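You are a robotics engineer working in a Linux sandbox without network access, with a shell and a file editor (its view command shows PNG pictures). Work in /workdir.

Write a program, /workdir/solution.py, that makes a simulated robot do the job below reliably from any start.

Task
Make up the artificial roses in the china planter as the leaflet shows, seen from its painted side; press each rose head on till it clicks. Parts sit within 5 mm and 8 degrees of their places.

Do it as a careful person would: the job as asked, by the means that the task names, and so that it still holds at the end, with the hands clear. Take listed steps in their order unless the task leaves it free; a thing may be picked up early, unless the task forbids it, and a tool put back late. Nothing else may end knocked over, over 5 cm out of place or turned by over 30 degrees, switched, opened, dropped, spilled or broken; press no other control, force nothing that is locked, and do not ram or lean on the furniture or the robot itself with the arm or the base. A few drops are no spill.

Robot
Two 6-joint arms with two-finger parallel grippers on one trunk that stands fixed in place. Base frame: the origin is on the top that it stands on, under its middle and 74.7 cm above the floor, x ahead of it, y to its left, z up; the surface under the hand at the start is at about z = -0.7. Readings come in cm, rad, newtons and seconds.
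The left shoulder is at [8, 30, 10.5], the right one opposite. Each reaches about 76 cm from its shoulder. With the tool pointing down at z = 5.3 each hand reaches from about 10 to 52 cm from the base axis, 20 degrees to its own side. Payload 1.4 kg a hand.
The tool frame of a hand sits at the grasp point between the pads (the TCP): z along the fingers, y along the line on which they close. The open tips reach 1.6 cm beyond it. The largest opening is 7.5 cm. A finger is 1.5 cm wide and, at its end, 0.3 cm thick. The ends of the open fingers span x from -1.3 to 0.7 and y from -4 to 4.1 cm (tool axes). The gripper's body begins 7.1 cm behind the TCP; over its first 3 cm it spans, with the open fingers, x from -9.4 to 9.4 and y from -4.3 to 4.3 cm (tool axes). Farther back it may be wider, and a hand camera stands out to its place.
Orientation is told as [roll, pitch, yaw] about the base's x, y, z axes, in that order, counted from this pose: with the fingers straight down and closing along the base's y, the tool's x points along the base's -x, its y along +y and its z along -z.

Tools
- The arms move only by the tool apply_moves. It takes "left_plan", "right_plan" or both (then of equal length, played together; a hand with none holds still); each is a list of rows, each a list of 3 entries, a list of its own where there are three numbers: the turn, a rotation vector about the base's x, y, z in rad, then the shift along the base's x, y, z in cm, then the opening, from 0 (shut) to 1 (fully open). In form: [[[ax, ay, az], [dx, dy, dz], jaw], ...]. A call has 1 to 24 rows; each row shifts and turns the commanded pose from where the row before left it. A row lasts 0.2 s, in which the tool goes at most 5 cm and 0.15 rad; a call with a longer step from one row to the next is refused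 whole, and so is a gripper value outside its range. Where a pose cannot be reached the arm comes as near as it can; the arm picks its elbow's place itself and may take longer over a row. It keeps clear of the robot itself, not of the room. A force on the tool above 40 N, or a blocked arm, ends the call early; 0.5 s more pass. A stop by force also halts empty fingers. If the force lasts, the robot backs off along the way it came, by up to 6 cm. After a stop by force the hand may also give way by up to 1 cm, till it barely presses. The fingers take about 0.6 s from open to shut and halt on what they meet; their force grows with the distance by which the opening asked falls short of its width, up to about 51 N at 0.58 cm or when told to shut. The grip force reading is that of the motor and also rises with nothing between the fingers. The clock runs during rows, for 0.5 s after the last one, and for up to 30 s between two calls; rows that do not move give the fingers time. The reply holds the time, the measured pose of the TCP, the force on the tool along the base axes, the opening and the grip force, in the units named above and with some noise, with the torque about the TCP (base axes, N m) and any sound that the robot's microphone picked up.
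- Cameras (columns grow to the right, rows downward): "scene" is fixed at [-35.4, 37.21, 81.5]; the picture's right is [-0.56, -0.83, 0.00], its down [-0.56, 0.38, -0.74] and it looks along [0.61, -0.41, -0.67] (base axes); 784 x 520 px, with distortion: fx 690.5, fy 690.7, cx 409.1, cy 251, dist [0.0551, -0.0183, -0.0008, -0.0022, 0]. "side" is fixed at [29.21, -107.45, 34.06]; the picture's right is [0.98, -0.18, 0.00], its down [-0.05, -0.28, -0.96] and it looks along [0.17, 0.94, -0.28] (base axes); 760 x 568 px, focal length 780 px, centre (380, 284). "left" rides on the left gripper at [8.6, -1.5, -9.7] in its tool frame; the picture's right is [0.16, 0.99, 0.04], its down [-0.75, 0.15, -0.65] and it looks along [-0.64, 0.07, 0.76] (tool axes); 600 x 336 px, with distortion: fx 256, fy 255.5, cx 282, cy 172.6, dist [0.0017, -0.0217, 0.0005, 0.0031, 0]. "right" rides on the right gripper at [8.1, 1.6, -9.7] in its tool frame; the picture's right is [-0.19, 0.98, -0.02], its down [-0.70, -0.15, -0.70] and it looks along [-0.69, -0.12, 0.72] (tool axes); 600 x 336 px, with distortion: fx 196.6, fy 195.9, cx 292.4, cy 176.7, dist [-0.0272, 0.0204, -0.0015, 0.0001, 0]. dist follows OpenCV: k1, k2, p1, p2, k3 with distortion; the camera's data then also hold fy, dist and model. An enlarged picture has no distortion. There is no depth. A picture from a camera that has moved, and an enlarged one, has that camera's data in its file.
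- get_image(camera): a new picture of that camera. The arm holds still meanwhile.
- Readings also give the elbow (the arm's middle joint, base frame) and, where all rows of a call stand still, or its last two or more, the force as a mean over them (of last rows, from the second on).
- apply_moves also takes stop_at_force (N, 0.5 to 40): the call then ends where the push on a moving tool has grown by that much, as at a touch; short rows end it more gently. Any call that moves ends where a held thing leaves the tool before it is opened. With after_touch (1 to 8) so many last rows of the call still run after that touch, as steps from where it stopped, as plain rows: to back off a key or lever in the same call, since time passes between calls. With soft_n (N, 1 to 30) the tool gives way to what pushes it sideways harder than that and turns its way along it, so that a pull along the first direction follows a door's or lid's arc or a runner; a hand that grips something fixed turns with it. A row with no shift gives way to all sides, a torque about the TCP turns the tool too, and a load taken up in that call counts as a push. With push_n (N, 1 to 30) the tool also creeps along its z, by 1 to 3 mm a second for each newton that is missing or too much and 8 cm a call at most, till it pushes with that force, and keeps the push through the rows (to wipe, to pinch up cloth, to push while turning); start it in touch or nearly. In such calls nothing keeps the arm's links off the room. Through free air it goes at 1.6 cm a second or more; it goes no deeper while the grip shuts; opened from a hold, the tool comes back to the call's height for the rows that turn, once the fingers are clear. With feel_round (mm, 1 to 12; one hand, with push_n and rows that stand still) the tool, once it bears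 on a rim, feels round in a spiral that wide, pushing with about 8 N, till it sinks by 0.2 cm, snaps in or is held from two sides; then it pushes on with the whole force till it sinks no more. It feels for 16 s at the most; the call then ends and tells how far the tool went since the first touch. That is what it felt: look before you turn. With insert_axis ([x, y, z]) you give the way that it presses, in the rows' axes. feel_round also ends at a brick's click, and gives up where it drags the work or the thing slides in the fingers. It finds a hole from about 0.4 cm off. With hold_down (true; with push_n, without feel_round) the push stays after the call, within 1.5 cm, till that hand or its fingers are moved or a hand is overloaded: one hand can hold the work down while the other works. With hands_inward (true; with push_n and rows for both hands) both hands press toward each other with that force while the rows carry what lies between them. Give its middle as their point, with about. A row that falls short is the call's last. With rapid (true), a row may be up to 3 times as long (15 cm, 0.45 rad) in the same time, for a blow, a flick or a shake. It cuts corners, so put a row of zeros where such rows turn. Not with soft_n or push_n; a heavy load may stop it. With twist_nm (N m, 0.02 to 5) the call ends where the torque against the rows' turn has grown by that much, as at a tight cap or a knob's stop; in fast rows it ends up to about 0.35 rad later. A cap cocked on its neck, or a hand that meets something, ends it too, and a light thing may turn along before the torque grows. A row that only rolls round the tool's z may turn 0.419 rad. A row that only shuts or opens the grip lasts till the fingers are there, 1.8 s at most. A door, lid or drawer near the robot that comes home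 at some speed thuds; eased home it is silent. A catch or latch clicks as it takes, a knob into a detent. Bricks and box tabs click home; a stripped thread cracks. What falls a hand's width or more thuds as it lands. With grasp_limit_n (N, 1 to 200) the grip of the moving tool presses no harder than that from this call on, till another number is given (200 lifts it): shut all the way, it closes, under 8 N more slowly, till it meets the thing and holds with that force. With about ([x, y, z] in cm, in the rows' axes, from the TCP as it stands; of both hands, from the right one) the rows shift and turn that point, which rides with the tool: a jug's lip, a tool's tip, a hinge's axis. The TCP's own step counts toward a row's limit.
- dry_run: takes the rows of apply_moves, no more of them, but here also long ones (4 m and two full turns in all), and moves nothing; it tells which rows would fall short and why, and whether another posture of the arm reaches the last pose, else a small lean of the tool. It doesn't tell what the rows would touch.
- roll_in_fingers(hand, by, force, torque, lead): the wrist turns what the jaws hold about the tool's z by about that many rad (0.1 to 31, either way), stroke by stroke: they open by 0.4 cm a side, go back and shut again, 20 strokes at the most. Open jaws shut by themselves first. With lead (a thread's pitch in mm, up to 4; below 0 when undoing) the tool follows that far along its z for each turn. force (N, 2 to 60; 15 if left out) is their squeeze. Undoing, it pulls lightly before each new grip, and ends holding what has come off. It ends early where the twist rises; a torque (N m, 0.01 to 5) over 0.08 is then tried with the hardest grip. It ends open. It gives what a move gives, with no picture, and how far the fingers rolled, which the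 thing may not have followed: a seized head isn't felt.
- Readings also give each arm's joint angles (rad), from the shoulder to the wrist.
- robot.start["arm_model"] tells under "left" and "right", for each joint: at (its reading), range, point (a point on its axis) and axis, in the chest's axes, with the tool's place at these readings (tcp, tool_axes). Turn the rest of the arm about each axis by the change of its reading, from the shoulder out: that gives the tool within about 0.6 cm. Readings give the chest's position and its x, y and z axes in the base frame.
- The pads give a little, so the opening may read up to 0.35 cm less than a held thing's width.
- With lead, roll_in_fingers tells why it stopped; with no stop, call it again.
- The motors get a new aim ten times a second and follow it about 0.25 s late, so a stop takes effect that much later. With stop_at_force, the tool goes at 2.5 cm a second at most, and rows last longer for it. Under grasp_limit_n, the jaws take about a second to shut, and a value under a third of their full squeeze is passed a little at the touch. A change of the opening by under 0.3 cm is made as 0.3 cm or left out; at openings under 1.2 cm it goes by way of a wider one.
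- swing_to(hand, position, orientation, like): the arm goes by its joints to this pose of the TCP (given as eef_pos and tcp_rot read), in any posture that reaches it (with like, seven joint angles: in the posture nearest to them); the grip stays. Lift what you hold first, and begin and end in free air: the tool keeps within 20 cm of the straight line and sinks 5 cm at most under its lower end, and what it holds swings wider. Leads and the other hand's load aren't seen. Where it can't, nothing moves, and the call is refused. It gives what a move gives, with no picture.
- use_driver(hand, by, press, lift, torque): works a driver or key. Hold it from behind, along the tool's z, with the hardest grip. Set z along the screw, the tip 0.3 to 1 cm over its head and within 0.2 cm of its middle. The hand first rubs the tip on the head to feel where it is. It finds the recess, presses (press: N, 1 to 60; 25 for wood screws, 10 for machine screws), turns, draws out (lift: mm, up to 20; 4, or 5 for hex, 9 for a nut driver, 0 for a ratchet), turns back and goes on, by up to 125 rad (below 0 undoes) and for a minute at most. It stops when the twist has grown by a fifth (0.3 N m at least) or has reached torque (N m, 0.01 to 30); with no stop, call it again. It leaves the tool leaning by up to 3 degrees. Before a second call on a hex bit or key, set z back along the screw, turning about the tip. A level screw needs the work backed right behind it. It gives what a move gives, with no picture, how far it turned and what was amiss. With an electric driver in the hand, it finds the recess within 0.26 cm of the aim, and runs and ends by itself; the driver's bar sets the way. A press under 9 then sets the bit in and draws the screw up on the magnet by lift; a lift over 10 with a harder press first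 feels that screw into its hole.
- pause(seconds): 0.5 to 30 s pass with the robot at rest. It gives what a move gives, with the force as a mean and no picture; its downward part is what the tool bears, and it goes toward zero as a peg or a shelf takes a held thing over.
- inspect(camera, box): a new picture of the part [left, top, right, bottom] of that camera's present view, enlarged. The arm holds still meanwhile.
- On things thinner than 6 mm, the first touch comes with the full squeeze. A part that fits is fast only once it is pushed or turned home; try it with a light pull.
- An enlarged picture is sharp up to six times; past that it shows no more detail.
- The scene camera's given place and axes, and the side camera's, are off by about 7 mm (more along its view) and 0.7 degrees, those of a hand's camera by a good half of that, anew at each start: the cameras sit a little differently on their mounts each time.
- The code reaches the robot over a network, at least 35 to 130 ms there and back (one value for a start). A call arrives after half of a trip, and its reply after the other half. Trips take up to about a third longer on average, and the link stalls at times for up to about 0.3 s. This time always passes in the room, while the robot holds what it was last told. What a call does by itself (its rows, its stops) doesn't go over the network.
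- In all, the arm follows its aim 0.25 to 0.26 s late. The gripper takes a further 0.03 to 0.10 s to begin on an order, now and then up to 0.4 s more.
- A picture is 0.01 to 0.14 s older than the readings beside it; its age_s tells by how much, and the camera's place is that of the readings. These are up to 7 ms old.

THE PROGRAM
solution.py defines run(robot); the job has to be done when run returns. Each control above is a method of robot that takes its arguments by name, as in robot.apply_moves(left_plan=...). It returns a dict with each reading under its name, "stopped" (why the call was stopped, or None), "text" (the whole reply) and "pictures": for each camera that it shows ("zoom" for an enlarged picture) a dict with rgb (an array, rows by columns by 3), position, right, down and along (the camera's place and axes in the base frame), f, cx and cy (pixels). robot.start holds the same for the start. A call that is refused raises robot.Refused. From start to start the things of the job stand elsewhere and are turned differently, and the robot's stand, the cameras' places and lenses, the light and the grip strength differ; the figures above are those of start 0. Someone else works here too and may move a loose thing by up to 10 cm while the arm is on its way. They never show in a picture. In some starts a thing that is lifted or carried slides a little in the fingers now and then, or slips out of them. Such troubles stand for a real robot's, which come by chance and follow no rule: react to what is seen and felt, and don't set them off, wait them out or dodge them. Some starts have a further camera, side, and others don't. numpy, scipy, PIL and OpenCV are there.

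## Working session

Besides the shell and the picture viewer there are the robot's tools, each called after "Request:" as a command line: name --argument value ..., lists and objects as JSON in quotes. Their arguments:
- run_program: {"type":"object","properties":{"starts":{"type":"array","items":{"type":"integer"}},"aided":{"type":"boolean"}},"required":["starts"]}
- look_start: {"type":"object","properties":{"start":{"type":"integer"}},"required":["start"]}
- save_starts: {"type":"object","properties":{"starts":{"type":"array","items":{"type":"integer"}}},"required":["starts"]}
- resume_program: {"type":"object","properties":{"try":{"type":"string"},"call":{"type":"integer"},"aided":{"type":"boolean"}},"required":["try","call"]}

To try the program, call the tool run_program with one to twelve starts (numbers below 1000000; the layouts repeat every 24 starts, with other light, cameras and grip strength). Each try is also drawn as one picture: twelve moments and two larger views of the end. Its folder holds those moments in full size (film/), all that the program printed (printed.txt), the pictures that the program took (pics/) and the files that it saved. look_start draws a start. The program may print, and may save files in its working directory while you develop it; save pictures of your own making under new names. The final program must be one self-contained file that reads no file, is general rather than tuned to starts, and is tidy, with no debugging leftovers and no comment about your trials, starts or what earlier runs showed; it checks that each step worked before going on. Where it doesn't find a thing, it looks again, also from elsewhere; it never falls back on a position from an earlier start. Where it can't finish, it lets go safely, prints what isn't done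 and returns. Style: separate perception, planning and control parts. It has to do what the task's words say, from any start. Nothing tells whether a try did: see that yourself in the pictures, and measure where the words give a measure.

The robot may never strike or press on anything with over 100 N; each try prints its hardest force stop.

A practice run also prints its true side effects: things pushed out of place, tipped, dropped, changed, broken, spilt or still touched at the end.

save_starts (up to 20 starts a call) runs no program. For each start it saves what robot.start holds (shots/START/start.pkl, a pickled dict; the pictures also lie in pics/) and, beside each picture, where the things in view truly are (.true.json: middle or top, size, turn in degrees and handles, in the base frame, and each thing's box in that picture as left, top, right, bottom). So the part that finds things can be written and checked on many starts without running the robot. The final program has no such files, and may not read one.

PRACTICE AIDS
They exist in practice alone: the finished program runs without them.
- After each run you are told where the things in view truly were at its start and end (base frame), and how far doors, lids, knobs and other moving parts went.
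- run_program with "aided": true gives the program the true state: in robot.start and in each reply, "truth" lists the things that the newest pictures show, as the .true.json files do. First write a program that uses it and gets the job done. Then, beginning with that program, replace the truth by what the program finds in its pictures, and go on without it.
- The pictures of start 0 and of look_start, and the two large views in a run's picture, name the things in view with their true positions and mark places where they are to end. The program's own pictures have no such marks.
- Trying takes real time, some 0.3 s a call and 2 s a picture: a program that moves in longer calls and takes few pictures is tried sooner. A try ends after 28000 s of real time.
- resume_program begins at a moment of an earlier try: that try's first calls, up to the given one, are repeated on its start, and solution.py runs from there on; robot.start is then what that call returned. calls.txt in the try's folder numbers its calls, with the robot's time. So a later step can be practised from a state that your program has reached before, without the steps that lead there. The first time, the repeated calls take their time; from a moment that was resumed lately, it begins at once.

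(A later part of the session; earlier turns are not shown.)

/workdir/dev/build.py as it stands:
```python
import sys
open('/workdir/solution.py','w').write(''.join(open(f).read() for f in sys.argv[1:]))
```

```bash
cd /workdir && cat dev/b.sh && echo 'RESUME=("079_start320",936,99)' > /tmp/x.py && dev/b.sh /tmp/x.py; for r in 344 440; do echo == $r; grep -n -B14 -A14 "fingers missed" runs/079_start$r/notes.txt | cut -c1-220; done
```

```text
#!/bin/sh
cd /workdir; python3 dev/build.py src/*.py dev/hook.py "$@" && python3 -m py_compile solution.py
== 344
187-[1087|172|549]   joint 0 [0.78 0.71 0.9  0.  ] [0.8, 1.0] rel [-0.08 -0.01 -4.99] tilt [0.01 0.  ] [0.   0.01] twist -0.01 slip [ 0.02  0.01 -0.03] cross 0.93
188-[1088|172|550]   straight [-0.02 -0.03  0.  ] 4.99 [-0.7  0.9 -0.3]
189-[1091|173|555]   place leaf 1.36 [0.89 0.83] 0.86 [26.83  1.04  9.12] [0.   0.02 1.  ]
190-[1091|173|555] check leaf offset 0.04 high -0.1 twist -0.02 True
191-[1094|174|555] take leaf -4.14 left tilt 0.89 [-0.38  0.59  1.97] [68.99 32.67 -0.85] [23.8  22.52 -0.81]
192-[1102|175|560]   place leaf 1.7 [0.9] 0.92 [69.38 32.75 -1.34] [0.02 0.02 1.  ]
193-[1102|175|560]   confirm [0.14 0.04 0.62]
194-[1107|175|566]   grip [0.2  0.15 0.18] 0.93 [-3.1  0.3  0.6] 4.6
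195-[1111|175|568]   carry -1.7 [0.09 0.25 2.21 1.11 0.81 1.48]
196-[1136|176|585]   place leaf 1.74 [0.9  0.95] 0.82 [23.06 22.25 -0.51] [0.81 0.37 0.44]
197-[1138|177|585] take leaf -3.04 left tilt 0.7 [-0.07 -0.58  2.28] [23.06 22.25 -0.51] [26.21 26.46 -0.81]
198-[1143|177|588]   place leaf 1.82 [0.9] 0.86 [23.07 22.24 -0.47] [0.81 0.38 0.44]
199-[1143|177|588]   confirm [ 0.   -0.01 -0.03]
200-[1148|177|594]   grip [ 0.1   0.08 -0.17] 0.0 [-0.1  0.5  1.7] 30.5
201:[1148|177|594] TROUBLE the fingers missed the leaf
202-[1156|178|603]   place leaf 1.8 [0.95 0.94] 0.95 [22.85 22.14 -1.02] [0.   0.01 1.  ]
203-[1156|179|603] take leaf -0.97 left tilt 0.5 [-0.43  0.    1.96] [22.85 22.14 -1.02] None
204-[1159|179|606]   place leaf 1.96 [0.97] 0.97 [22.9  22.01 -1.06] [0.   0.02 1.  ]
205-[1159|179|606]   confirm [-0.1   0.    0.09]
206-[1163|179|611]   grip [-0.07  0.06 -0.09] 1.05 [-0.4  0.4 -0.3] 3.5
207-[1166|179|613]   carry -0.59 [-0.82  0.02  1.79  0.86 -0.12 -0.3 ]
208-[1175|180|617]   joint 1 [0.74 0.9  0.88 0.94] [0.44, 0.91] rel [-0.32  0.42  2.75] tilt [0.02 0.  ] [0.   0.01] twist -0.01 slip [-0.07 -0.04 -0.05] cross 0.96
209-[1179|180|621]   joint 0 [0.87 0.84 0.88 0.92] [0.45, 0.94] rel [-0.03 -0.03  0.36] tilt [0.02 0.04] [0.   0.01] twist 0.0 slip [-0.03 -0.03  0.03] cross 0.97
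210-[1181|180|623]   enter [ 0.01 -0.  ] -0.38
211-[1182|180|624]   enter [-0.    0.04] 0.44
212-[1183|180|626]   sink 1.47 1.53 0.09 [ 1.5 -1.2  1.4]
213-[1184|180|627]   sink 2.34 2.43 0.01 [ 1.5 -0.9  1. ]
214-[1185|180|628]   sink 3.22 3.23 0.03 [ 1.2 -1.2  0.7]
215-[1185|180|629]   sink 4.09 4.07 0.09 [ 0.6 -0.3  0.6]
== 440
177-[943|123|518]   straight [ 0.01 -0.   -0.  ] 4.93 [ 0.2 -1.   0.7]
178-[947|123|523]   place leaf 1.38 [0.85 0.89] 0.91 [26.86  1.09  8.96] [0.01 0.03 1.  ]
179-[947|123|523] check leaf offset 0.04 high -0.06 twist -0.04 True
180-[949|125|523] take leaf -3.9 left tilt 0.89 [-0.38  0.59  1.97] [69.34 33.03 -1.48] [26.03 26.65 -0.91]
181-[956|125|527]   place leaf 1.7 [0.92] 0.92 [69.5  32.96 -1.66] [0.01 0.01 1.  ]
182-[956|125|527]   confirm [ 0.12 -0.07  0.21]
183-[961|125|533]   grip [0.2  0.09 0.08] 0.78 [-0.2 -0.1  1.9] 9.0
184-[963|125|534]   wiggle [-0.24 -0.   -1.33] [ 0.4  0.  -0.9]
185-[968|125|536]   carry -1.68 [ 0.4  -0.13  2.61  0.48  0.89  0.69]
186-[991|126|552]   place leaf 1.68 [0.86 0.94] 0.73 [25.5  26.34 -0.61] [0.33 0.83 0.45]
187-[992|127|552] take leaf -3.02 left tilt 0.7 [-0.07 -0.58  2.28] [25.5  26.34 -0.61] [26.03 26.65 -0.91]
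188-[996|127|556]   place leaf 1.74 [0.9] 0.85 [25.36 26.27 -0.59] [0.33 0.83 0.45]
189-[996|127|556]   confirm [0.13 0.09 0.02]
190-[1004|127|565]   grip [ 0.   -0.07 -0.09] 0.0 [-0.1  0.4  0.3] 34.0
191:[1004|127|565] TROUBLE the fingers missed the leaf
192-[1011|128|574]   place leaf 1.89 [0.9  0.97] 0.94 [25.25 26.04 -1.18] [0.01 0.01 1.  ]
193-[1012|129|574] take leaf -0.97 left tilt 0.5 [-0.4   0.17  1.96] [25.25 26.04 -1.18] None
194-[1017|129|578]   place leaf 1.85 [0.92] 0.95 [25.52 26.09 -1.17] [0.   0.01 1.  ]
195-[1017|129|578]   confirm [-0.12  0.23  0.05]
196-[1022|129|583]   grip [0.31 0.05 0.02] 1.05 [-0.8  0.   4.1] 2.8
197-[1025|129|585]   carry -0.57 [-0.77  0.01  1.81  0.83  0.06  0.09]
198-[1035|130|589]   joint 1 [0.36 0.6  0.88 0.87] [0.05, 0.84] rel [-0.18  0.11  3.53] tilt [ 0.01 -0.09] [0.   0.01] twist -0.3 slip [-0.22  0.21 -0.12] cross 0.88
199-[1036|131|589]   joint 2 [0.67 0.69 0.86 0.87] [0.39, 0.84] rel [-0.17 -0.06  3.49] tilt [-0.07 -0.04] [0.   0.01] twist -0.58 slip [-0.32  0.11  0.  ] cross 0.88
200-[1036|131|589] TROUBLE the leaf has turned in the fingers
201-[1040|131|592]   carry -0.7 [-0.53 -0.42  2.66  0.54 -0.36 -0.88]
202-[1063|132|607]   place leaf 1.8 [0.97 0.97] 0.91 [23.83 22.5  -1.1 ] [-0.    0.01  1.  ]
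203-[1077|136|612]   place planter 1.96 [0.93 0.96] 0.92 [28.99  4.91 -0.79] [0. 0. 1.]
204-[1078|138|612] take leaf -1.1 left tilt 0.5 [-0.42 -0.09  1.96] [23.83 22.5  -1.1 ] None
205-[1085|138|616]   place leaf 1.84 [0.92] 0.92 [23.94 22.53 -1.17] [-0.    0.01  1.  ]
```

Request:
resume_program --try "079_start320" --call 936

```text
start 320: the program ran to its end; ended at 1642 s after 109 calls; force stops 0; side effects: none; picture: runs/080_start320/film.png
truly, at the start (base frame, cm): china planter middle [29.3, 5.0, 1.8], turned -118.0 degrees; stem block middle [23.8, 22.6, 2.0], turned 59.0 degrees; short flower stem middle [53.3, 29.7, 5.1], turned -121.0 degrees; medium flower stem middle [49.3, 23.1, 6.7], turned -121.0 degrees; leaf pair middle [36.6, 25.2, 0.0], turned 177.0 degrees; long flower stem middle [57.1, 36.5, 8.3], turned -121.0 degrees; leaf pair middle [69.6, 32.9, 0.0], turned 169.0 degrees; medium flower stem middle [55.4, 33.0, 6.7], turned -121.0 degrees; leaf pair middle [27.1, 48.2, 0.0], turned 177.0 degrees; short flower stem middle [51.3, 26.4, 5.1], turned -121.0 degrees; yellow rose head middle [18.7, -21.2, 1.7], turned 91.0 degrees; red rose head middle [44.6, 5.9, 0.7], turned -32.0 degrees; white rose head middle [35.2, -7.5, 0.7], turned 11.0 degrees; pink rose head middle [41.9, -24.5, 0.7], turned 113.0 degrees; blue rose head middle [-0.5, -10.9, 0.7], turned 116.0 degrees; rose planter leaflet middle [59.8, -2.0, 13.1], turned -123.0 degrees
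truly, at the end (base frame, cm): china planter middle [29.3, 5.0, 1.8], turned -118.0 degrees; stem block middle [29.2, 5.0, 2.9], turned -118.0 degrees; short flower stem middle [24.8, -3.1, 5.5], turned -147.0 degrees; medium flower stem middle [27.0, 1.0, 7.1], turned -40.0 degrees; leaf pair middle [27.0, 1.0, 9.8], turned -119.0 degrees; long flower stem middle [29.2, 5.1, 8.6], turned -148.0 degrees; leaf pair middle [29.1, 5.1, 12.9], turned -116.0 degrees; medium flower stem middle [31.4, 9.1, 7.1], turned 169.0 degrees; leaf pair middle [31.3, 9.1, 9.8], turned 63.0 degrees; short flower stem middle [33.6, 13.2, 5.5], turned -149.0 degrees; yellow rose head middle [33.6, 13.2, 11.7], turned 88.0 degrees; red rose head middle [31.4, 9.1, 14.8], turned -58.0 degrees; white rose head middle [29.1, 5.1, 18.0], turned 122.0 degrees; pink rose head middle [27.0, 1.0, 14.8], turned 130.0 degrees; blue rose head middle [24.8, -3.1, 11.7], turned 103.0 degrees
```

View /workdir/runs/080_start320/film.png

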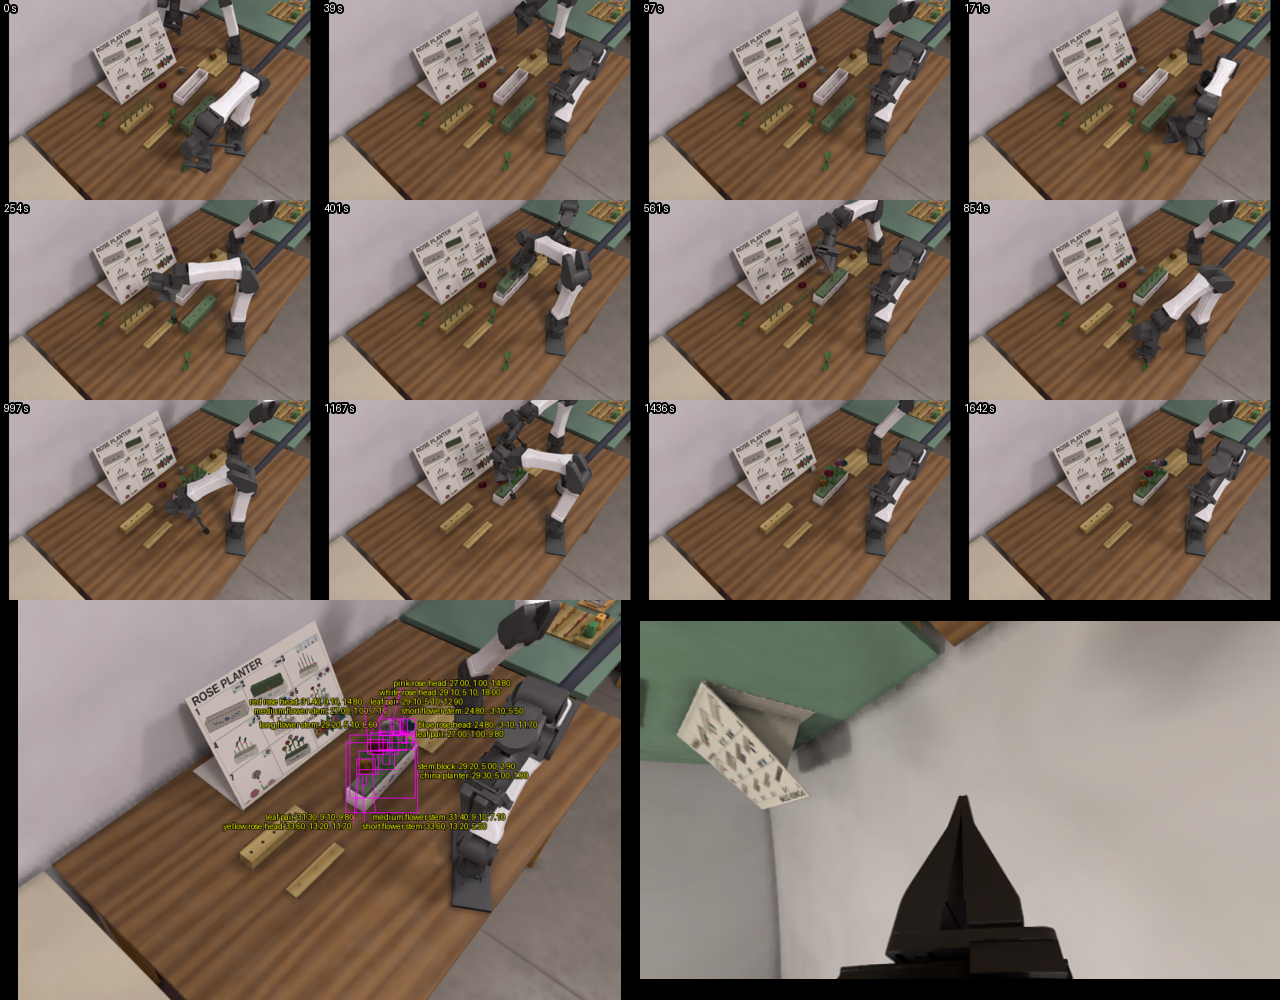

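```bash
cd /workdir && cut -c1-200 runs/080_start320/notes.txt | head -24; python3 dev/clean.py; grep -c -E "note\(|truth|open\(" solution.py; awk 'length>120' solution.py | wc -l; wc -l solution.py; python3 -m pyflakes solution.py 2>&1 | head; cp solution.py /tmp/solution_081.py; rm -rf /tmp/src_081; cp -r src /tmp/src_081
```

```text
[1109|4|0] take white rose -17.91 left tilt 1.25 [0.34 0.34 2.15] [42.21 -7.81  1.53] [24.29 23.57 -0.39]
[1118|4|5]   place white rose 0.9 0.98 [42.07 -7.93  1.55] [-1.    0.02  0.04] 1.0
[1118|4|5]   confirm [ 0.13 -0.09 -0.05]
[1125|5|14]   grip [ 0.01 -0.09 -0.09] 3.37 [ 0.9 -0.6  0.2] 16.3
[1128|5|16]   carry -1.14 [ 0.08  0.24  2.23  0.99  0.38 -0.87]
[1148|6|31]   place white rose 1.25 0.97 [24.34 23.42 -0.44] [-0.42 -0.52  0.74] 1.0
[1148|6|31] take white rose -1.73 left tilt 0.6 [0.2  0.2  2.41] [24.34 23.42 -0.44] None
[1152|6|35]   place white rose 1.34 1.0 [24.49 23.42 -0.45] [-0.42 -0.52  0.74] 1.0
[1152|6|35]   confirm [0.09 0.11 0.02]
[1157|6|39]   grip [ 0.04  0.14 -0.15] 3.37 [-1.3  0.   1.3] 16.9
[1160|6|41]   carry -0.65 [-0.69 -0.    1.66  0.98  0.34  0.5 ]
[1170|7|46]   joint 1 [0.84 0.86 0.82 0.78] [0.98, 0.67] rel [ 0.12 -0.21  2.22] tilt [0.01 0.05] [0.01 0.02] twist 0.0 slip [-0.15 -0.06  0.76] cross 0.66
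[1175|7|52]   joint 0 [0.84 0.58 0.9  0.81] [0.97, 0.67] rel [-0.15 -0.11  0.47] tilt [0.02 0.01] [0.   0.02] twist 0.0 slip [ 0.02 -0.01 -0.01] cross 0.68
[1175|8|52]   joint 1 [0.86 0.64 0.9  0.81] [0.99, 0.67] rel [-0.2  -0.03  0.49] tilt [ 0.03 -0.04] [0.01 0.02] twist 0.0 slip [ 0.09 -0.01 -0.11] cross 0.68
[1178|8|56]   joint 0 [0.85 0.69 0.88 0.8 ] [0.99, 0.67] rel [0.01 0.09 0.48] tilt [ 0.02 -0.01] [0.   0.02] twist 0.0 slip [ 0.05 -0.02 -0.07] cross 0.66
[1180|8|59]   enter [ 0.03 -0.01] -0.17
[1181|8|60]   enter [ 0.08 -0.05] 0.35
[1182|8|61]   straight [-0.03  0.03 -0.  ] 0.64 [ 3.1 -1.4  1.6]
[1185|8|62]   press 4.0 0.78 0.05 [0.2 0.7 2.2] 
[1188|8|63]   press 7.5 0.98 0.15 [ 1.3 -0.4  7. ] 
[1190|8|64]   !! apply_moves None snap
[1190|8|64]   press 11.0 1.09 0.18 [ 0.9 -1.8 10.1] snap
[1200|8|68]   back [ 0.01  0.45 -0.01]
[1201|8|69]   straight [ 0.02 -0.08  0.03] 0.95 [ 0.6 -0.3  1. ]
unused: []
undefined: []
locals plan_survey {'row'}
3156 lines; over 120: 0 max 120
0
0
3155 solution.py
python3.13: No module named pyflakes
```

Request:
run_program --starts '[441,442,443,444,445,446,447,448,449,450,451,452]'

```text
start 441: the program ran to its end; ended at 1371 s after 962 calls; force stops 0; side effects: none; picture: runs/081_start441/film.png
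truly, at the start (base frame, cm): china planter middle [48.2, 18.9, 2.3], turned -89.0 degrees; stem block middle [31.2, 24.0, 2.5], turned 79.0 degrees; short flower stem middle [50.7, 55.2, 6.0], turned -96.0 degrees; medium flower stem middle [49.7, 46.7, 7.7], turned -96.0 degrees; leaf pair middle [41.6, 64.2, 0.3], turned -73.0 degrees; long flower stem middle [50.8, 59.4, 9.4], turned -96.0 degrees; leaf pair middle [14.4, 41.2, 0.3], turned -133.0 degrees; medium flower stem middle [50.2, 50.9, 7.7], turned -96.0 degrees; leaf pair middle [35.3, 46.4, 1.3], turned -92.0 degrees; short flower stem middle [49.2, 42.5, 6.0], turned -96.0 degrees; blue rose head middle [49.6, -8.0, 1.2], turned 128.0 degrees; pink rose head middle [39.5, -3.3, 2.2], turned -100.0 degrees; red rose head middle [35.7, -29.4, 1.2], turned -8.0 degrees; yellow rose head middle [41.1, -16.3, 2.2], turned 134.0 degrees; white rose head middle [25.2, -3.0, 1.2], turned -59.0 degrees
truly, at the end (base frame, cm): china planter middle [48.2, 18.9, 2.3], turned -89.0 degrees; stem block middle [48.3, 18.8, 3.5], turned -89.0 degrees; short flower stem middle [48.6, 8.7, 6.4], turned -134.0 degrees; medium flower stem middle [48.1, 23.8, 8.1], turned -147.0 degrees; leaf pair middle [48.4, 13.8, 11.0], turned -88.0 degrees; long flower stem middle [48.3, 18.8, 9.8], turned -148.0 degrees; leaf pair middle [48.2, 18.8, 14.5], turned 91.0 degrees; medium flower stem middle [48.4, 13.7, 8.1], turned -115.0 degrees; leaf pair middle [48.1, 23.8, 11.0], turned -88.0 degrees; short flower stem middle [48.1, 28.9, 6.4], turned -104.0 degrees; blue rose head middle [48.1, 28.9, 13.1], turned 145.0 degrees; pink rose head middle [48.1, 23.8, 16.5], turned -97.0 degrees; red rose head middle [48.3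, 18.8, 20.0], turned 47.0 degrees; yellow rose head middle [48.4, 13.7, 16.5], turned 120.0 degrees; white rose head middle [48.6, 8.7, 13.1], turned -58.0 degrees

start 442: the program ran to its end; ended at 1513 s after 990 calls; force stops 0; side effects: none; picture: runs/081_start442/film.png
truly, at the start (base frame, cm): china planter middle [43.8, -1.7, 2.9], turned 84.0 degrees; stem block middle [16.8, -11.4, 3.1], turned 90.0 degrees; short flower stem middle [43.2, 30.4, 6.7], turned -95.0 degrees; medium flower stem middle [42.5, 21.7, 8.4], turned -95.0 degrees; leaf pair middle [49.2, 20.4, 0.9], turned -27.0 degrees; long flower stem middle [43.3, 34.8, 10.2], turned -95.0 degrees; leaf pair middle [31.3, 35.2, 1.9], turned 78.0 degrees; medium flower stem middle [42.9, 26.0, 8.4], turned -95.0 degrees; leaf pair middle [30.3, 3.8, 0.9], turned -90.0 degrees; short flower stem middle [42.2, 17.3, 6.7], turned -95.0 degrees; blue rose head middle [39.5, -47.6, 1.7], turned -32.0 degrees; pink rose head middle [31.9, -33.1, 2.8], turned -162.0 degrees; red rose head middle [27.5, -39.5, 2.8], turned 31.0 degrees; yellow rose head middle [29.9, -3.7, 1.7], turned -20.0 degrees; white rose head middle [46.0, -35.1, 1.7], turned -61.0 degrees; rose planter leaflet middle [62.9, -4.6, 12.9], turned -92.0 degrees
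truly, at the end (base frame, cm): china planter middle [43.8, -1.7, 2.9], turned 84.0 degrees; stem block middle [43.8, -1.7, 4.2], turned 84.0 degrees; short flower stem middle [44.8, 8.7, 7.1], turned -124.0 degrees; medium flower stem middle [43.3, -6.9, 8.9], turned -140.0 degrees; leaf pair middle [43.7, -1.7, 15.5], turned -93.0 degrees; long flower stem middle [43.8, -1.6, 10.6], turned -126.0 degrees; leaf pair middle [44.2, 3.5, 11.9], turned 86.0 degrees; medium flower stem middle [44.2, 3.5, 8.9], turned -140.0 degrees; leaf pair middle [43.2, -7.0, 11.9], turned -96.0 degrees; short flower stem middle [42.8, -12.0, 7.1], turned -110.0 degrees; blue rose head middle [42.8, -12.0, 14.0], turned 18.0 degrees; pink rose head middle [43.3, -6.9, 17.6], turned -136.0 degrees; red rose head middle [43.8, -1.6, 21.1], turned 114.0 degrees; yellow rose head middle [44.2, 3.5, 17.6], turned -55.0 degrees; white rose head middle [44.8, 8.7, 14.0], turned 7.0 degrees

start 443: the program ran to its end; ended at 1424 s after 951 calls; force stops 0; side effects: none; picture: runs/081_start443/film.png
truly, at the start (base frame, cm): china planter middle [34.5, -10.6, 2.4], turned -94.0 degrees; stem block middle [18.5, -9.7, 2.6], turned -87.0 degrees; short flower stem middle [44.3, 25.0, 6.1], turned -96.0 degrees; medium flower stem middle [43.4, 16.3, 7.9], turned -96.0 degrees; leaf pair middle [26.8, 37.9, 0.4], turned 104.0 degrees; long flower stem middle [44.5, 29.3, 9.6], turned -96.0 degrees; medium flower stem middle [42.9, 12.0, 7.9], turned -96.0 degrees; leaf pair middle [46.5, 2.7, 0.4], turned 167.0 degrees; short flower stem middle [43.9, 20.6, 6.1], turned -96.0 degrees; yellow rose head middle [15.9, -35.0, 1.2], turned 125.0 degrees; white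 rose head middle [45.7, -36.4, 1.2], turned -86.0 degrees; blue rose head middle [32.1, -38.9, 2.2], turned 144.0 degrees; red rose head middle [34.7, -30.3, 2.2], turned 80.0 degrees; pink rose head middle [25.7, -59.9, 1.2], turned 117.0 degrees; rose planter leaflet middle [62.5, -9.9, 12.7], turned -98.0 degrees
truly, at the end (base frame, cm): china planter middle [34.5, -10.6, 2.4], turned -94.0 degrees; stem block middle [34.6, -10.5, 3.6], turned -94.0 degrees; short flower stem middle [33.8, -20.8, 6.5], turned -110.0 degrees; medium flower stem middle [35.0, -5.3, 8.3], turned -139.0 degrees; leaf pair middle [34.6, -10.4, 14.9], turned -96.0 degrees; long flower stem middle [34.6, -10.4, 10.1], turned -140.0 degrees; leaf pair middle [34.9, -5.4, 11.3], turned 87.0 degrees; medium flower stem middle [34.2, -15.5, 8.3], turned -49.0 degrees; leaf pair middle [34.2, -15.6, 11.3], turned 85.0 degrees; short flower stem middle [35.3, -0.2, 6.5], turned -122.0 degrees; yellow rose head middle [35.3, -0.2, 13.4], turned 152.0 degrees; white rose head middle [34.9, -5.3, 17.0], turned -65.0 degrees; blue rose head middle [34.6, -10.4, 20.5], turned -112.0 degrees; red rose head middle [34.2, -15.5, 17.0], turned 119.0 degrees; pink rose head middle [33.8, -20.8, 13.4], turned -140.0 degrees

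start 444: the program ran to its end; ended at 1562 s after 1081 calls; force stops 0; side effects: none; picture: runs/081_start444/film.png
truly, at the start (base frame, cm): china planter middle [49.4, 2.5, 2.4], turned 113.0 degrees; stem block middle [27.9, 0.6, 2.6], turned -77.0 degrees; short flower stem middle [38.3, 34.0, 5.9], turned -81.0 degrees; medium flower stem middle [40.2, 21.6, 7.6], turned -81.0 degrees; leaf pair middle [51.8, 38.1, 0.4], turned 45.0 degrees; long flower stem middle [37.3, 38.0, 9.3], turned -81.0 degrees; leaf pair middle [36.4, 11.9, 0.4], turned -16.0 degrees; medium flower stem middle [38.9, 29.8, 7.6], turned -81.0 degrees; leaf pair middle [18.3, 7.0, 0.4], turned -14.0 degrees; short flower stem middle [39.6, 25.7, 5.9], turned -81.0 degrees; yellow rose head middle [37.9, -21.9, 2.2], turned -40.0 degrees; blue rose head middle [35.4, -52.6, 1.2], turned -35.0 degrees; red rose head middle [14.0, -5.8, 1.2], turned 127.0 degrees; white rose head middle [37.0, -9.9, 1.2], turned -67.0 degrees; pink rose head middle [24.4, -31.3, 1.2], turned -123.0 degrees; rose planter leaflet middle [65.8, 10.9, 12.0], turned -80.0 degrees
truly, at the end (base frame, cm): china planter middle [49.4, 2.5, 2.4], turned 113.0 degrees; stem block middle [49.3, 2.4, 3.5], turned -67.0 degrees; short flower stem middle [45.6, 11.6, 6.3], turned -142.0 degrees; medium flower stem middle [51.3, -2.1, 8.0], turned -114.0 degrees; leaf pair middle [47.3, 7.0, 10.9], turned 113.0 degrees; long flower stem middle [49.3, 2.4, 9.7], turned -127.0 degrees; leaf pair middle [49.3, 2.4, 14.3], turned -66.0 degrees; medium flower stem middle [47.4, 7.0, 8.0], turned -142.0 degrees; leaf pair middle [51.3, -2.2, 10.9], turned -68.0 degrees; short flower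 stem middle [53.2, -6.7, 6.3], turned -103.0 degrees; yellow rose head middle [53.2, -6.7, 12.9], turned -35.0 degrees; blue rose head middle [51.3, -2.1, 16.3], turned 63.0 degrees; red rose head middle [49.4, 2.5, 19.7], turned -174.0 degrees; white rose head middle [47.4, 7.0, 16.3], turned -58.0 degrees; pink rose head middle [45.6, 11.6, 12.9], turned -23.0 degrees

start 445: the program ran to its end; ended at 1653 s after 1040 calls; force stops 0; side effects: none; picture: runs/081_start445/film.png
truly, at the start (base frame, cm): china planter middle [34.7, 10.6, 2.7], turned -42.0 degrees; stem block middle [12.4, 5.9, 2.9], turned 108.0 degrees; short flower stem middle [34.1, 31.6, 6.6], turned -76.0 degrees; medium flower stem middle [30.9, 44.6, 8.4], turned -76.0 degrees; leaf pair middle [31.7, 57.7, 0.7], turned -18.0 degrees; long flower stem middle [29.5, 48.5, 10.2], turned -75.0 degrees; leaf pair middle [37.6, 35.0, 0.6], turned -168.0 degrees; medium flower stem middle [33.0, 35.9, 8.4], turned -76.0 degrees; leaf pair middle [18.3, 40.7, 1.7], turned 28.0 degrees; short flower stem middle [32.0, 40.3, 6.6], turned -76.0 degrees; blue rose head middle [55.5, -8.0, 1.5], turned 158.0 degrees; yellow rose head middle [42.3, -40.0, 1.5], turned 80.0 degrees; white rose head middle [36.3, -14.0, 2.5], turned -89.0 degrees; red rose head middle [23.3, -21.8, 1.5], turned -98.0 degrees; pink rose head middle [52.4, -32.0, 1.5], turned 68.0 degrees
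truly, at the end (base frame, cm): china planter middle [34.7, 10.6, 2.7], turned -42.0 degrees; stem block middle [34.8, 10.6, 4.0], turned 138.0 degrees; short flower stem middle [42.7, 3.3, 7.0], turned -104.0 degrees; medium flower stem middle [38.8, 7.1, 8.8], turned 119.0 degrees; leaf pair middle [34.9, 10.6, 15.6], turned -39.0 degrees; long flower stem middle [34.9, 10.6, 10.7], turned -130.0 degrees; leaf pair middle [38.8, 7.0, 12.0], turned -43.0 degrees; medium flower stem middle [30.7, 14.2, 8.8], turned -132.0 degrees; leaf pair middle [30.6, 14.2, 12.0], turned -42.0 degrees; short flower stem middle [26.7, 17.8, 7.0], turned -135.0 degrees; blue rose head middle [26.7, 17.8, 14.2], turned 157.0 degrees; yellow rose head middle [30.7, 14.2, 17.8], turned 155.0 degrees; white rose head middle [34.9, 10.6, 21.5], turned -69.0 degrees; red rose head middle [38.8, 7.1, 17.8], turned -32.0 degrees; pink rose head middle [42.7, 3.3, 14.2], turned 100.0 degrees

start 446: the program ran to its end; ended at 1319 s after 837 calls; force stops 0; side effects: none; picture: runs/081_start446/film.png
truly, at the start (base frame, cm): china planter middle [28.5, 19.4, 2.1], turned -96.0 degrees; stem block middle [13.4, -12.6, 2.3], turned 109.0 degrees; short flower stem middle [27.8, 50.0, 5.5], turned -81.0 degrees; medium flower stem middle [29.7, 38.4, 7.1], turned -81.0 degrees; leaf pair middle [38.2, 55.0, 0.3], turned -143.0 degrees; long flower stem middle [26.9, 53.8, 8.7], turned -81.0 degrees; leaf pair middle [17.2, 21.5, 0.3], turned -153.0 degrees; medium flower stem middle [28.4, 46.1, 7.1], turned -81.0 degrees; leaf pair middle [20.4, 44.6, 0.3], turned 101.0 degrees; short flower stem middle [29.1, 42.3, 5.5], turned -81.0 degrees; yellow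 rose head middle [51.8, -4.0, 1.1], turned 75.0 degrees; blue rose head middle [38.2, -2.1, 1.1], turned 34.0 degrees; red rose head middle [43.2, -30.6, 1.1], turned 29.0 degrees; white rose head middle [49.8, -16.3, 1.1], turned 174.0 degrees; pink rose head middle [7.9, 8.8, 1.1], turned 71.0 degrees
truly, at the end (base frame, cm): china planter middle [28.5, 19.4, 2.1], turned -96.0 degrees; stem block middle [28.6, 19.4, 3.3], turned 84.0 degrees; short flower stem middle [29.6, 28.7, 5.9], turned -125.0 degrees; medium flower stem middle [28.1, 14.8, 7.4], turned -111.0 degrees; leaf pair middle [29.1, 24.0, 10.2], turned -99.0 degrees; long flower stem middle [28.7, 19.3, 9.0], turned -171.0 degrees; leaf pair middle [28.1, 14.8, 10.2], turned -96.0 degrees; medium flower stem middle [29.2, 24.0, 7.4], turned -70.0 degrees; leaf pair middle [28.7, 19.3, 13.3], turned 83.0 degrees; short flower stem middle [27.6, 10.2, 5.9], turned 173.0 degrees; yellow rose head middle [29.6, 28.7, 12.1], turned 69.0 degrees; blue rose head middle [29.2, 24.0, 15.2], turned -1.0 degrees; red rose head middle [28.7, 19.4, 18.4], turned -159.0 degrees; white rose head middle [28.1, 14.8, 15.2], turned -132.0 degrees; pink rose head middle [27.6, 10.2, 12.1], turned 10.0 degrees

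start 447: the program ran to its end; ended at 1529 s after 1008 calls; force stops 0; side effects: none; picture: runs/081_start447/film.png
truly, at the start (base frame, cm): china planter middle [41.0, -4.7, 3.0], turned -94.0 degrees; stem block middle [22.8, -10.6, 3.2], turned -115.0 degrees; short flower stem middle [38.8, 26.3, 6.8], turned -81.0 degrees; medium flower stem middle [41.0, 13.4, 8.6], turned -81.0 degrees; leaf pair middle [32.3, 37.6, 1.0], turned -91.0 degrees; long flower stem middle [37.9, 30.3, 10.4], turned -81.0 degrees; leaf pair middle [49.6, 4.6, 1.0], turned 0.0 degrees; medium flower stem middle [39.7, 22.2, 8.6], turned -81.0 degrees; leaf pair middle [15.4, 16.2, 1.0], turned 178.0 degrees; short flower stem middle [40.2, 17.5, 6.8], turned -81.0 degrees; blue rose head middle [52.5, -14.5, 1.8], turned 69.0 degrees; pink rose head middle [56.3, -37.6, 1.8], turned 166.0 degrees; white rose head middle [26.6, -32.7, 1.8], turned -54.0 degrees; yellow rose head middle [46.7, -38.9, 2.9], turned -93.0 degrees; red rose head middle [39.2, -47.3, 2.9], turned 113.0 degrees; rose planter leaflet middle [66.6, -2.8, 13.8], turned -82.0 degrees
truly, at the end (base frame, cm): china planter middle [41.0, -4.7, 3.0], turned -94.0 degrees; stem block middle [41.0, -4.7, 4.3], turned -94.0 degrees; short flower stem middle [41.7, 5.9, 7.3], turned -110.0 degrees; medium flower stem middle [41.2, 0.7, 9.1], turned -109.0 degrees; leaf pair middle [41.3, 0.7, 12.2], turned -93.0 degrees; long flower stem middle [40.9, -4.6, 10.9], turned -139.0 degrees; leaf pair middle [40.9, -4.6, 15.8], turned 86.0 degrees; medium flower stem middle [40.5, -9.9, 9.1], turned -124.0 degrees; leaf pair middle [40.5, -9.9, 12.2], turned 86.0 degrees; short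 flower stem middle [40.2, -15.2, 7.3], turned -80.0 degrees; blue rose head middle [41.7, 5.9, 14.3], turned 53.0 degrees; pink rose head middle [41.2, 0.7, 17.9], turned -125.0 degrees; white rose head middle [40.9, -4.6, 21.5], turned 26.0 degrees; yellow rose head middle [40.5, -9.9, 17.9], turned -37.0 degrees; red rose head middle [40.2, -15.2, 14.3], turned -116.0 degrees

start 448: the program ran to its end; ended at 1255 s after 809 calls; force stops 0; side effects: none; picture: runs/081_start448/film.png
truly, at the start (base frame, cm): china planter middle [35.2, 10.8, 2.2], turned 102.0 degrees; stem block middle [23.6, 6.9, 2.4], turned 90.0 degrees; short flower stem middle [40.3, 45.0, 5.9], turned -86.0 degrees; medium flower stem middle [41.1, 32.3, 7.6], turned -86.0 degrees; leaf pair middle [16.5, 43.5, 0.3], turned -173.0 degrees; long flower stem middle [39.8, 49.2, 9.3], turned -86.0 degrees; leaf pair middle [44.3, 59.8, 0.3], turned -20.0 degrees; medium flower stem middle [40.6, 40.8, 7.6], turned -86.0 degrees; leaf pair middle [18.0, 30.3, 0.3], turned -48.0 degrees; short flower stem middle [40.9, 36.6, 5.9], turned -86.0 degrees; blue rose head middle [28.8, -39.5, 1.1], turned -180.0 degrees; pink rose head middle [34.3, -14.3, 2.1], turned 153.0 degrees; white rose head middle [42.2, -15.0, 2.1], turned -90.0 degrees; yellow rose head middle [45.9, -3.6, 1.1], turned -161.0 degrees; red rose head middle [17.9, -12.6, 1.1], turned 76.0 degrees; rose planter leaflet middle [64.2, -1.3, 12.9], turned -82.0 degrees
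truly, at the end (base frame, cm): china planter middle [35.2, 10.8, 2.2], turned 102.0 degrees; stem block middle [35.2, 10.8, 3.4], turned 102.0 degrees; short flower stem middle [33.2, 20.6, 6.3], turned -123.0 degrees; medium flower stem middle [34.1, 15.7, 8.0], turned -168.0 degrees; leaf pair middle [34.1, 15.7, 10.9], turned 101.0 degrees; long flower stem middle [35.2, 10.9, 9.7], turned 144.0 degrees; leaf pair middle [36.1, 5.9, 10.9], turned -81.0 degrees; medium flower stem middle [36.2, 5.9, 8.0], turned -154.0 degrees; leaf pair middle [35.3, 10.9, 14.3], turned -79.0 degrees; short flower stem middle [37.2, 1.1, 6.3], turned -169.0 degrees; blue rose head middle [37.2, 1.1, 12.9], turned -64.0 degrees; pink rose head middle [36.2, 5.9, 16.4], turned -149.0 degrees; white rose head middle [35.3, 10.9, 19.8], turned -94.0 degrees; yellow rose head middle [34.1, 15.7, 16.4], turned -150.0 degrees; red rose head middle [33.2, 20.6, 12.9], turned 86.0 degrees

start 449: the program ran to its end; ended at 1347 s after 860 calls; force stops 0; side effects: none; picture: runs/081_start449/film.png
truly, at the start (base frame, cm): china planter middle [45.3, -18.5, 2.8], turned -99.0 degrees; stem block middle [23.4, -16.0, 3.1], turned 115.0 degrees; short flower stem middle [45.6, 16.0, 6.7], turned -96.0 degrees; medium flower stem middle [44.2, 2.5, 8.5], turned -96.0 degrees; leaf pair middle [60.7, 11.2, 0.7], turned 3.0 degrees; long flower stem middle [45.8, 20.5, 10.4], turned -96.0 degrees; leaf pair middle [39.7, 29.3, 0.7], turned 111.0 degrees; medium flower stem middle [45.1, 11.5, 8.5], turned -96.0 degrees; leaf pair middle [29.6, 3.7, 1.8], turned -89.0 degrees; short flower stem middle [44.6, 7.0, 6.7], turned -96.0 degrees; blue rose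 head middle [13.3, -51.4, 1.6], turned 108.0 degrees; pink rose head middle [33.3, -45.2, 2.7], turned 116.0 degrees; white rose head middle [19.0, -35.9, 1.6], turned -111.0 degrees; yellow rose head middle [29.4, -33.2, 1.6], turned 29.0 degrees; red rose head middle [33.6, -60.1, 2.7], turned -65.0 degrees; rose planter leaflet middle [62.7, -20.7, 13.3], turned -95.0 degrees
truly, at the end (base frame, cm): china planter middle [45.3, -18.5, 2.8], turned -99.0 degrees; stem block middle [45.4, -18.5, 4.1], turned 81.0 degrees; short flower stem middle [47.0, -7.9, 7.1], turned -130.0 degrees; medium flower stem middle [46.2, -13.2, 9.0], turned -112.0 degrees; leaf pair middle [45.4, -18.4, 15.8], turned -100.0 degrees; long flower stem middle [45.4, -18.4, 10.8], turned -145.0 degrees; leaf pair middle [44.6, -23.7, 12.1], turned 82.0 degrees; medium flower stem middle [44.6, -23.7, 9.0], turned -128.0 degrees; leaf pair middle [46.1, -13.3, 12.1], turned -99.0 degrees; short flower stem middle [43.8, -29.1, 7.1], turned -100.0 degrees; blue rose head middle [47.0, -7.9, 14.3], turned -112.0 degrees; pink rose head middle [46.2, -13.2, 17.9], turned -148.0 degrees; white rose head middle [45.4, -18.4, 21.6], turned -1.0 degrees; yellow rose head middle [44.6, -23.7, 17.9], turned 80.0 degrees; red rose head middle [43.8, -29.1, 14.3], turned 18.0 degrees

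start 450: the program ran to its end; ended at 1501 s after 966 calls; force stops 0; side effects: none; picture: runs/081_start450/film.png
truly, at the start (base frame, cm): china planter middle [38.9, 1.3, 2.3], turned 97.0 degrees; stem block middle [14.9, -5.1, 2.5], turned 90.0 degrees; short flower stem middle [39.4, 34.3, 6.1], turned -85.0 degrees; medium flower stem middle [40.6, 21.0, 7.9], turned -85.0 degrees; leaf pair middle [45.6, 30.5, 0.2], turned 172.0 degrees; long flower stem middle [38.8, 38.8, 9.7], turned -85.0 degrees; leaf pair middle [21.9, 38.1, 0.2], turned -167.0 degrees; medium flower stem middle [39.8, 29.9, 7.9], turned -85.0 degrees; leaf pair middle [17.2, 19.9, 0.2], turned 49.0 degrees; short flower stem middle [40.2, 25.4, 6.1], turned -85.0 degrees; yellow rose head middle [52.0, -13.2, 1.1], turned -85.0 degrees; white rose head middle [27.8, 3.8, 1.1], turned -17.0 degrees; blue rose head middle [52.0, -46.2, 1.1], turned -144.0 degrees; red rose head middle [27.3, -9.9, 1.1], turned -64.0 degrees; pink rose head middle [16.8, -45.5, 1.1], turned 11.0 degrees; rose planter leaflet middle [64.8, 1.7, 11.8], turned -88.0 degrees
truly, at the end (base frame, cm): china planter middle [38.9, 1.3, 2.3], turned 97.0 degrees; stem block middle [38.9, 1.4, 3.6], turned 96.0 degrees; short flower stem middle [40.1, -9.2, 6.5], turned -100.0 degrees; medium flower stem middle [39.5, -4.0, 8.4], turned -112.0 degrees; leaf pair middle [38.8, 1.3, 15.1], turned 96.0 degrees; long flower stem middle [38.8, 1.3, 10.2], turned -129.0 degrees; leaf pair middle [38.2, 6.7, 11.5], turned 96.0 degrees; medium flower stem middle [38.2, 6.7, 8.4], turned 114.0 degrees; leaf pair middle [39.5, -3.9, 11.5], turned -82.0 degrees; short flower stem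 middle [37.7, 12.0, 6.5], turned -98.0 degrees; yellow rose head middle [40.1, -9.2, 13.6], turned -51.0 degrees; white rose head middle [39.5, -4.0, 17.2], turned -84.0 degrees; blue rose head middle [38.8, 1.3, 20.9], turned -62.0 degrees; red rose head middle [38.2, 6.7, 17.2], turned -140.0 degrees; pink rose head middle [37.7, 12.0, 13.6], turned 150.0 degrees

start 451: the program ran to its end; ended at 1419 s after 889 calls; force stops 0; side effects: none; picture: runs/081_start451/film.png
truly, at the start (base frame, cm): china planter middle [41.3, 12.8, 2.0], turned -88.0 degrees; stem block middle [9.6, -2.3, 2.2], turned 76.0 degrees; short flower stem middle [47.8, 43.9, 5.4], turned -97.0 degrees; medium flower stem middle [46.8, 35.9, 7.1], turned -97.0 degrees; leaf pair middle [28.1, 50.7, 0.1], turned -31.0 degrees; long flower stem middle [47.8, 48.2, 8.7], turned -103.0 degrees; leaf pair middle [23.9, 36.8, 0.1], turned -14.0 degrees; medium flower stem middle [47.3, 39.9, 7.1], turned -97.0 degrees; leaf pair middle [29.3, 25.1, 0.1], turned 158.0 degrees; short flower stem middle [46.3, 31.9, 5.4], turned -97.0 degrees; blue rose head middle [25.5, -39.0, 0.9], turned -14.0 degrees; pink rose head middle [45.1, -10.6, 0.9], turned -76.0 degrees; white rose head middle [54.7, -12.3, 0.9], turned 167.0 degrees; yellow rose head middle [46.9, -29.4, 0.9], turned -45.0 degrees; red rose head middle [37.8, -19.3, 1.8], turned -62.0 degrees
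truly, at the end (base frame, cm): china planter middle [41.3, 12.8, 2.0], turned -88.0 degrees; stem block middle [41.2, 12.7, 3.1], turned 92.0 degrees; short flower stem middle [41.6, 3.2, 5.8], turned 165.0 degrees; medium flower stem middle [41.1, 17.5, 7.4], turned -133.0 degrees; leaf pair middle [41.1, 17.5, 10.3], turned -86.0 degrees; long flower stem middle [41.1, 12.8, 9.1], turned -167.0 degrees; leaf pair middle [41.5, 7.9, 10.3], turned -89.0 degrees; medium flower stem middle [41.4, 7.9, 7.4], turned -103.0 degrees; leaf pair middle [41.1, 12.8, 13.5], turned 92.0 degrees; short flower stem middle [41.0, 22.3, 5.8], turned -132.0 degrees; blue rose head middle [41.0, 22.3, 12.2], turned 136.0 degrees; pink rose head middle [41.1, 17.5, 15.5], turned -91.0 degrees; white rose head middle [41.1, 12.8, 18.7], turned 174.0 degrees; yellow rose head middle [41.4, 7.9, 15.5], turned 14.0 degrees; red rose head middle [41.6, 3.2, 12.2], turned -29.0 degrees

start 452: the program ran to its end; ended at 1428 s after 934 calls; force stops 0; side effects: none; picture: runs/081_start452/film.png
truly, at the start (base frame, cm): china planter middle [41.4, -19.7, 2.0], turned 82.0 degrees; stem block middle [28.7, -23.6, 2.2], turned -81.0 degrees; short flower stem middle [39.4, 12.8, 5.6], turned -81.0 degrees; medium flower stem middle [41.5, 0.4, 7.2], turned -81.0 degrees; leaf pair middle [16.7, -9.4, 0.0], turned -172.0 degrees; long flower stem middle [38.4, 16.9, 8.9], turned -81.0 degrees; leaf pair middle [15.6, 12.4, 0.0], turned 92.0 degrees; medium flower stem middle [40.1, 8.7, 7.2], turned -81.0 degrees; leaf pair middle [33.4, 7.9, 0.0], turned -138.0 degrees; short flower stem middle [40.8, 4.5, 5.6], turned -81.0 degrees; blue rose head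 middle [54.2, -42.1, 0.8], turned 20.0 degrees; pink rose head middle [65.3, -53.6, 0.8], turned -19.0 degrees; white rose head middle [21.9, -39.0, 0.8], turned 116.0 degrees; yellow rose head middle [37.7, -42.4, 1.8], turned -156.0 degrees; red rose head middle [40.4, -59.5, 1.8], turned -169.0 degrees
truly, at the end (base frame, cm): china planter middle [41.4, -19.7, 2.0], turned 82.0 degrees; stem block middle [41.4, -19.7, 3.2], turned -98.0 degrees; short flower stem middle [42.9, -9.8, 6.0], turned -127.0 degrees; medium flower stem middle [40.7, -24.7, 7.6], turned -127.0 degrees; leaf pair middle [40.7, -24.7, 10.6], turned 80.0 degrees; long flower stem middle [41.3, -19.7, 9.3], turned -127.0 degrees; leaf pair middle [41.3, -19.7, 13.9], turned 82.0 degrees; medium flower stem middle [42.2, -14.8, 7.6], turned -97.0 degrees; leaf pair middle [42.1, -14.8, 10.6], turned 83.0 degrees; short flower stem middle [40.0, -29.5, 6.0], turned -129.0 degrees; blue rose head middle [40.0, -29.5, 12.6], turned 70.0 degrees; pink rose head middle [40.7, -24.7, 16.0], turned 63.0 degrees; white rose head middle [41.3, -19.7, 19.3], turned -146.0 degrees; yellow rose head middle [42.2, -14.8, 16.0], turned -72.0 degrees; red rose head middle [42.9, -9.8, 12.6], turned -72.0 degrees
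```

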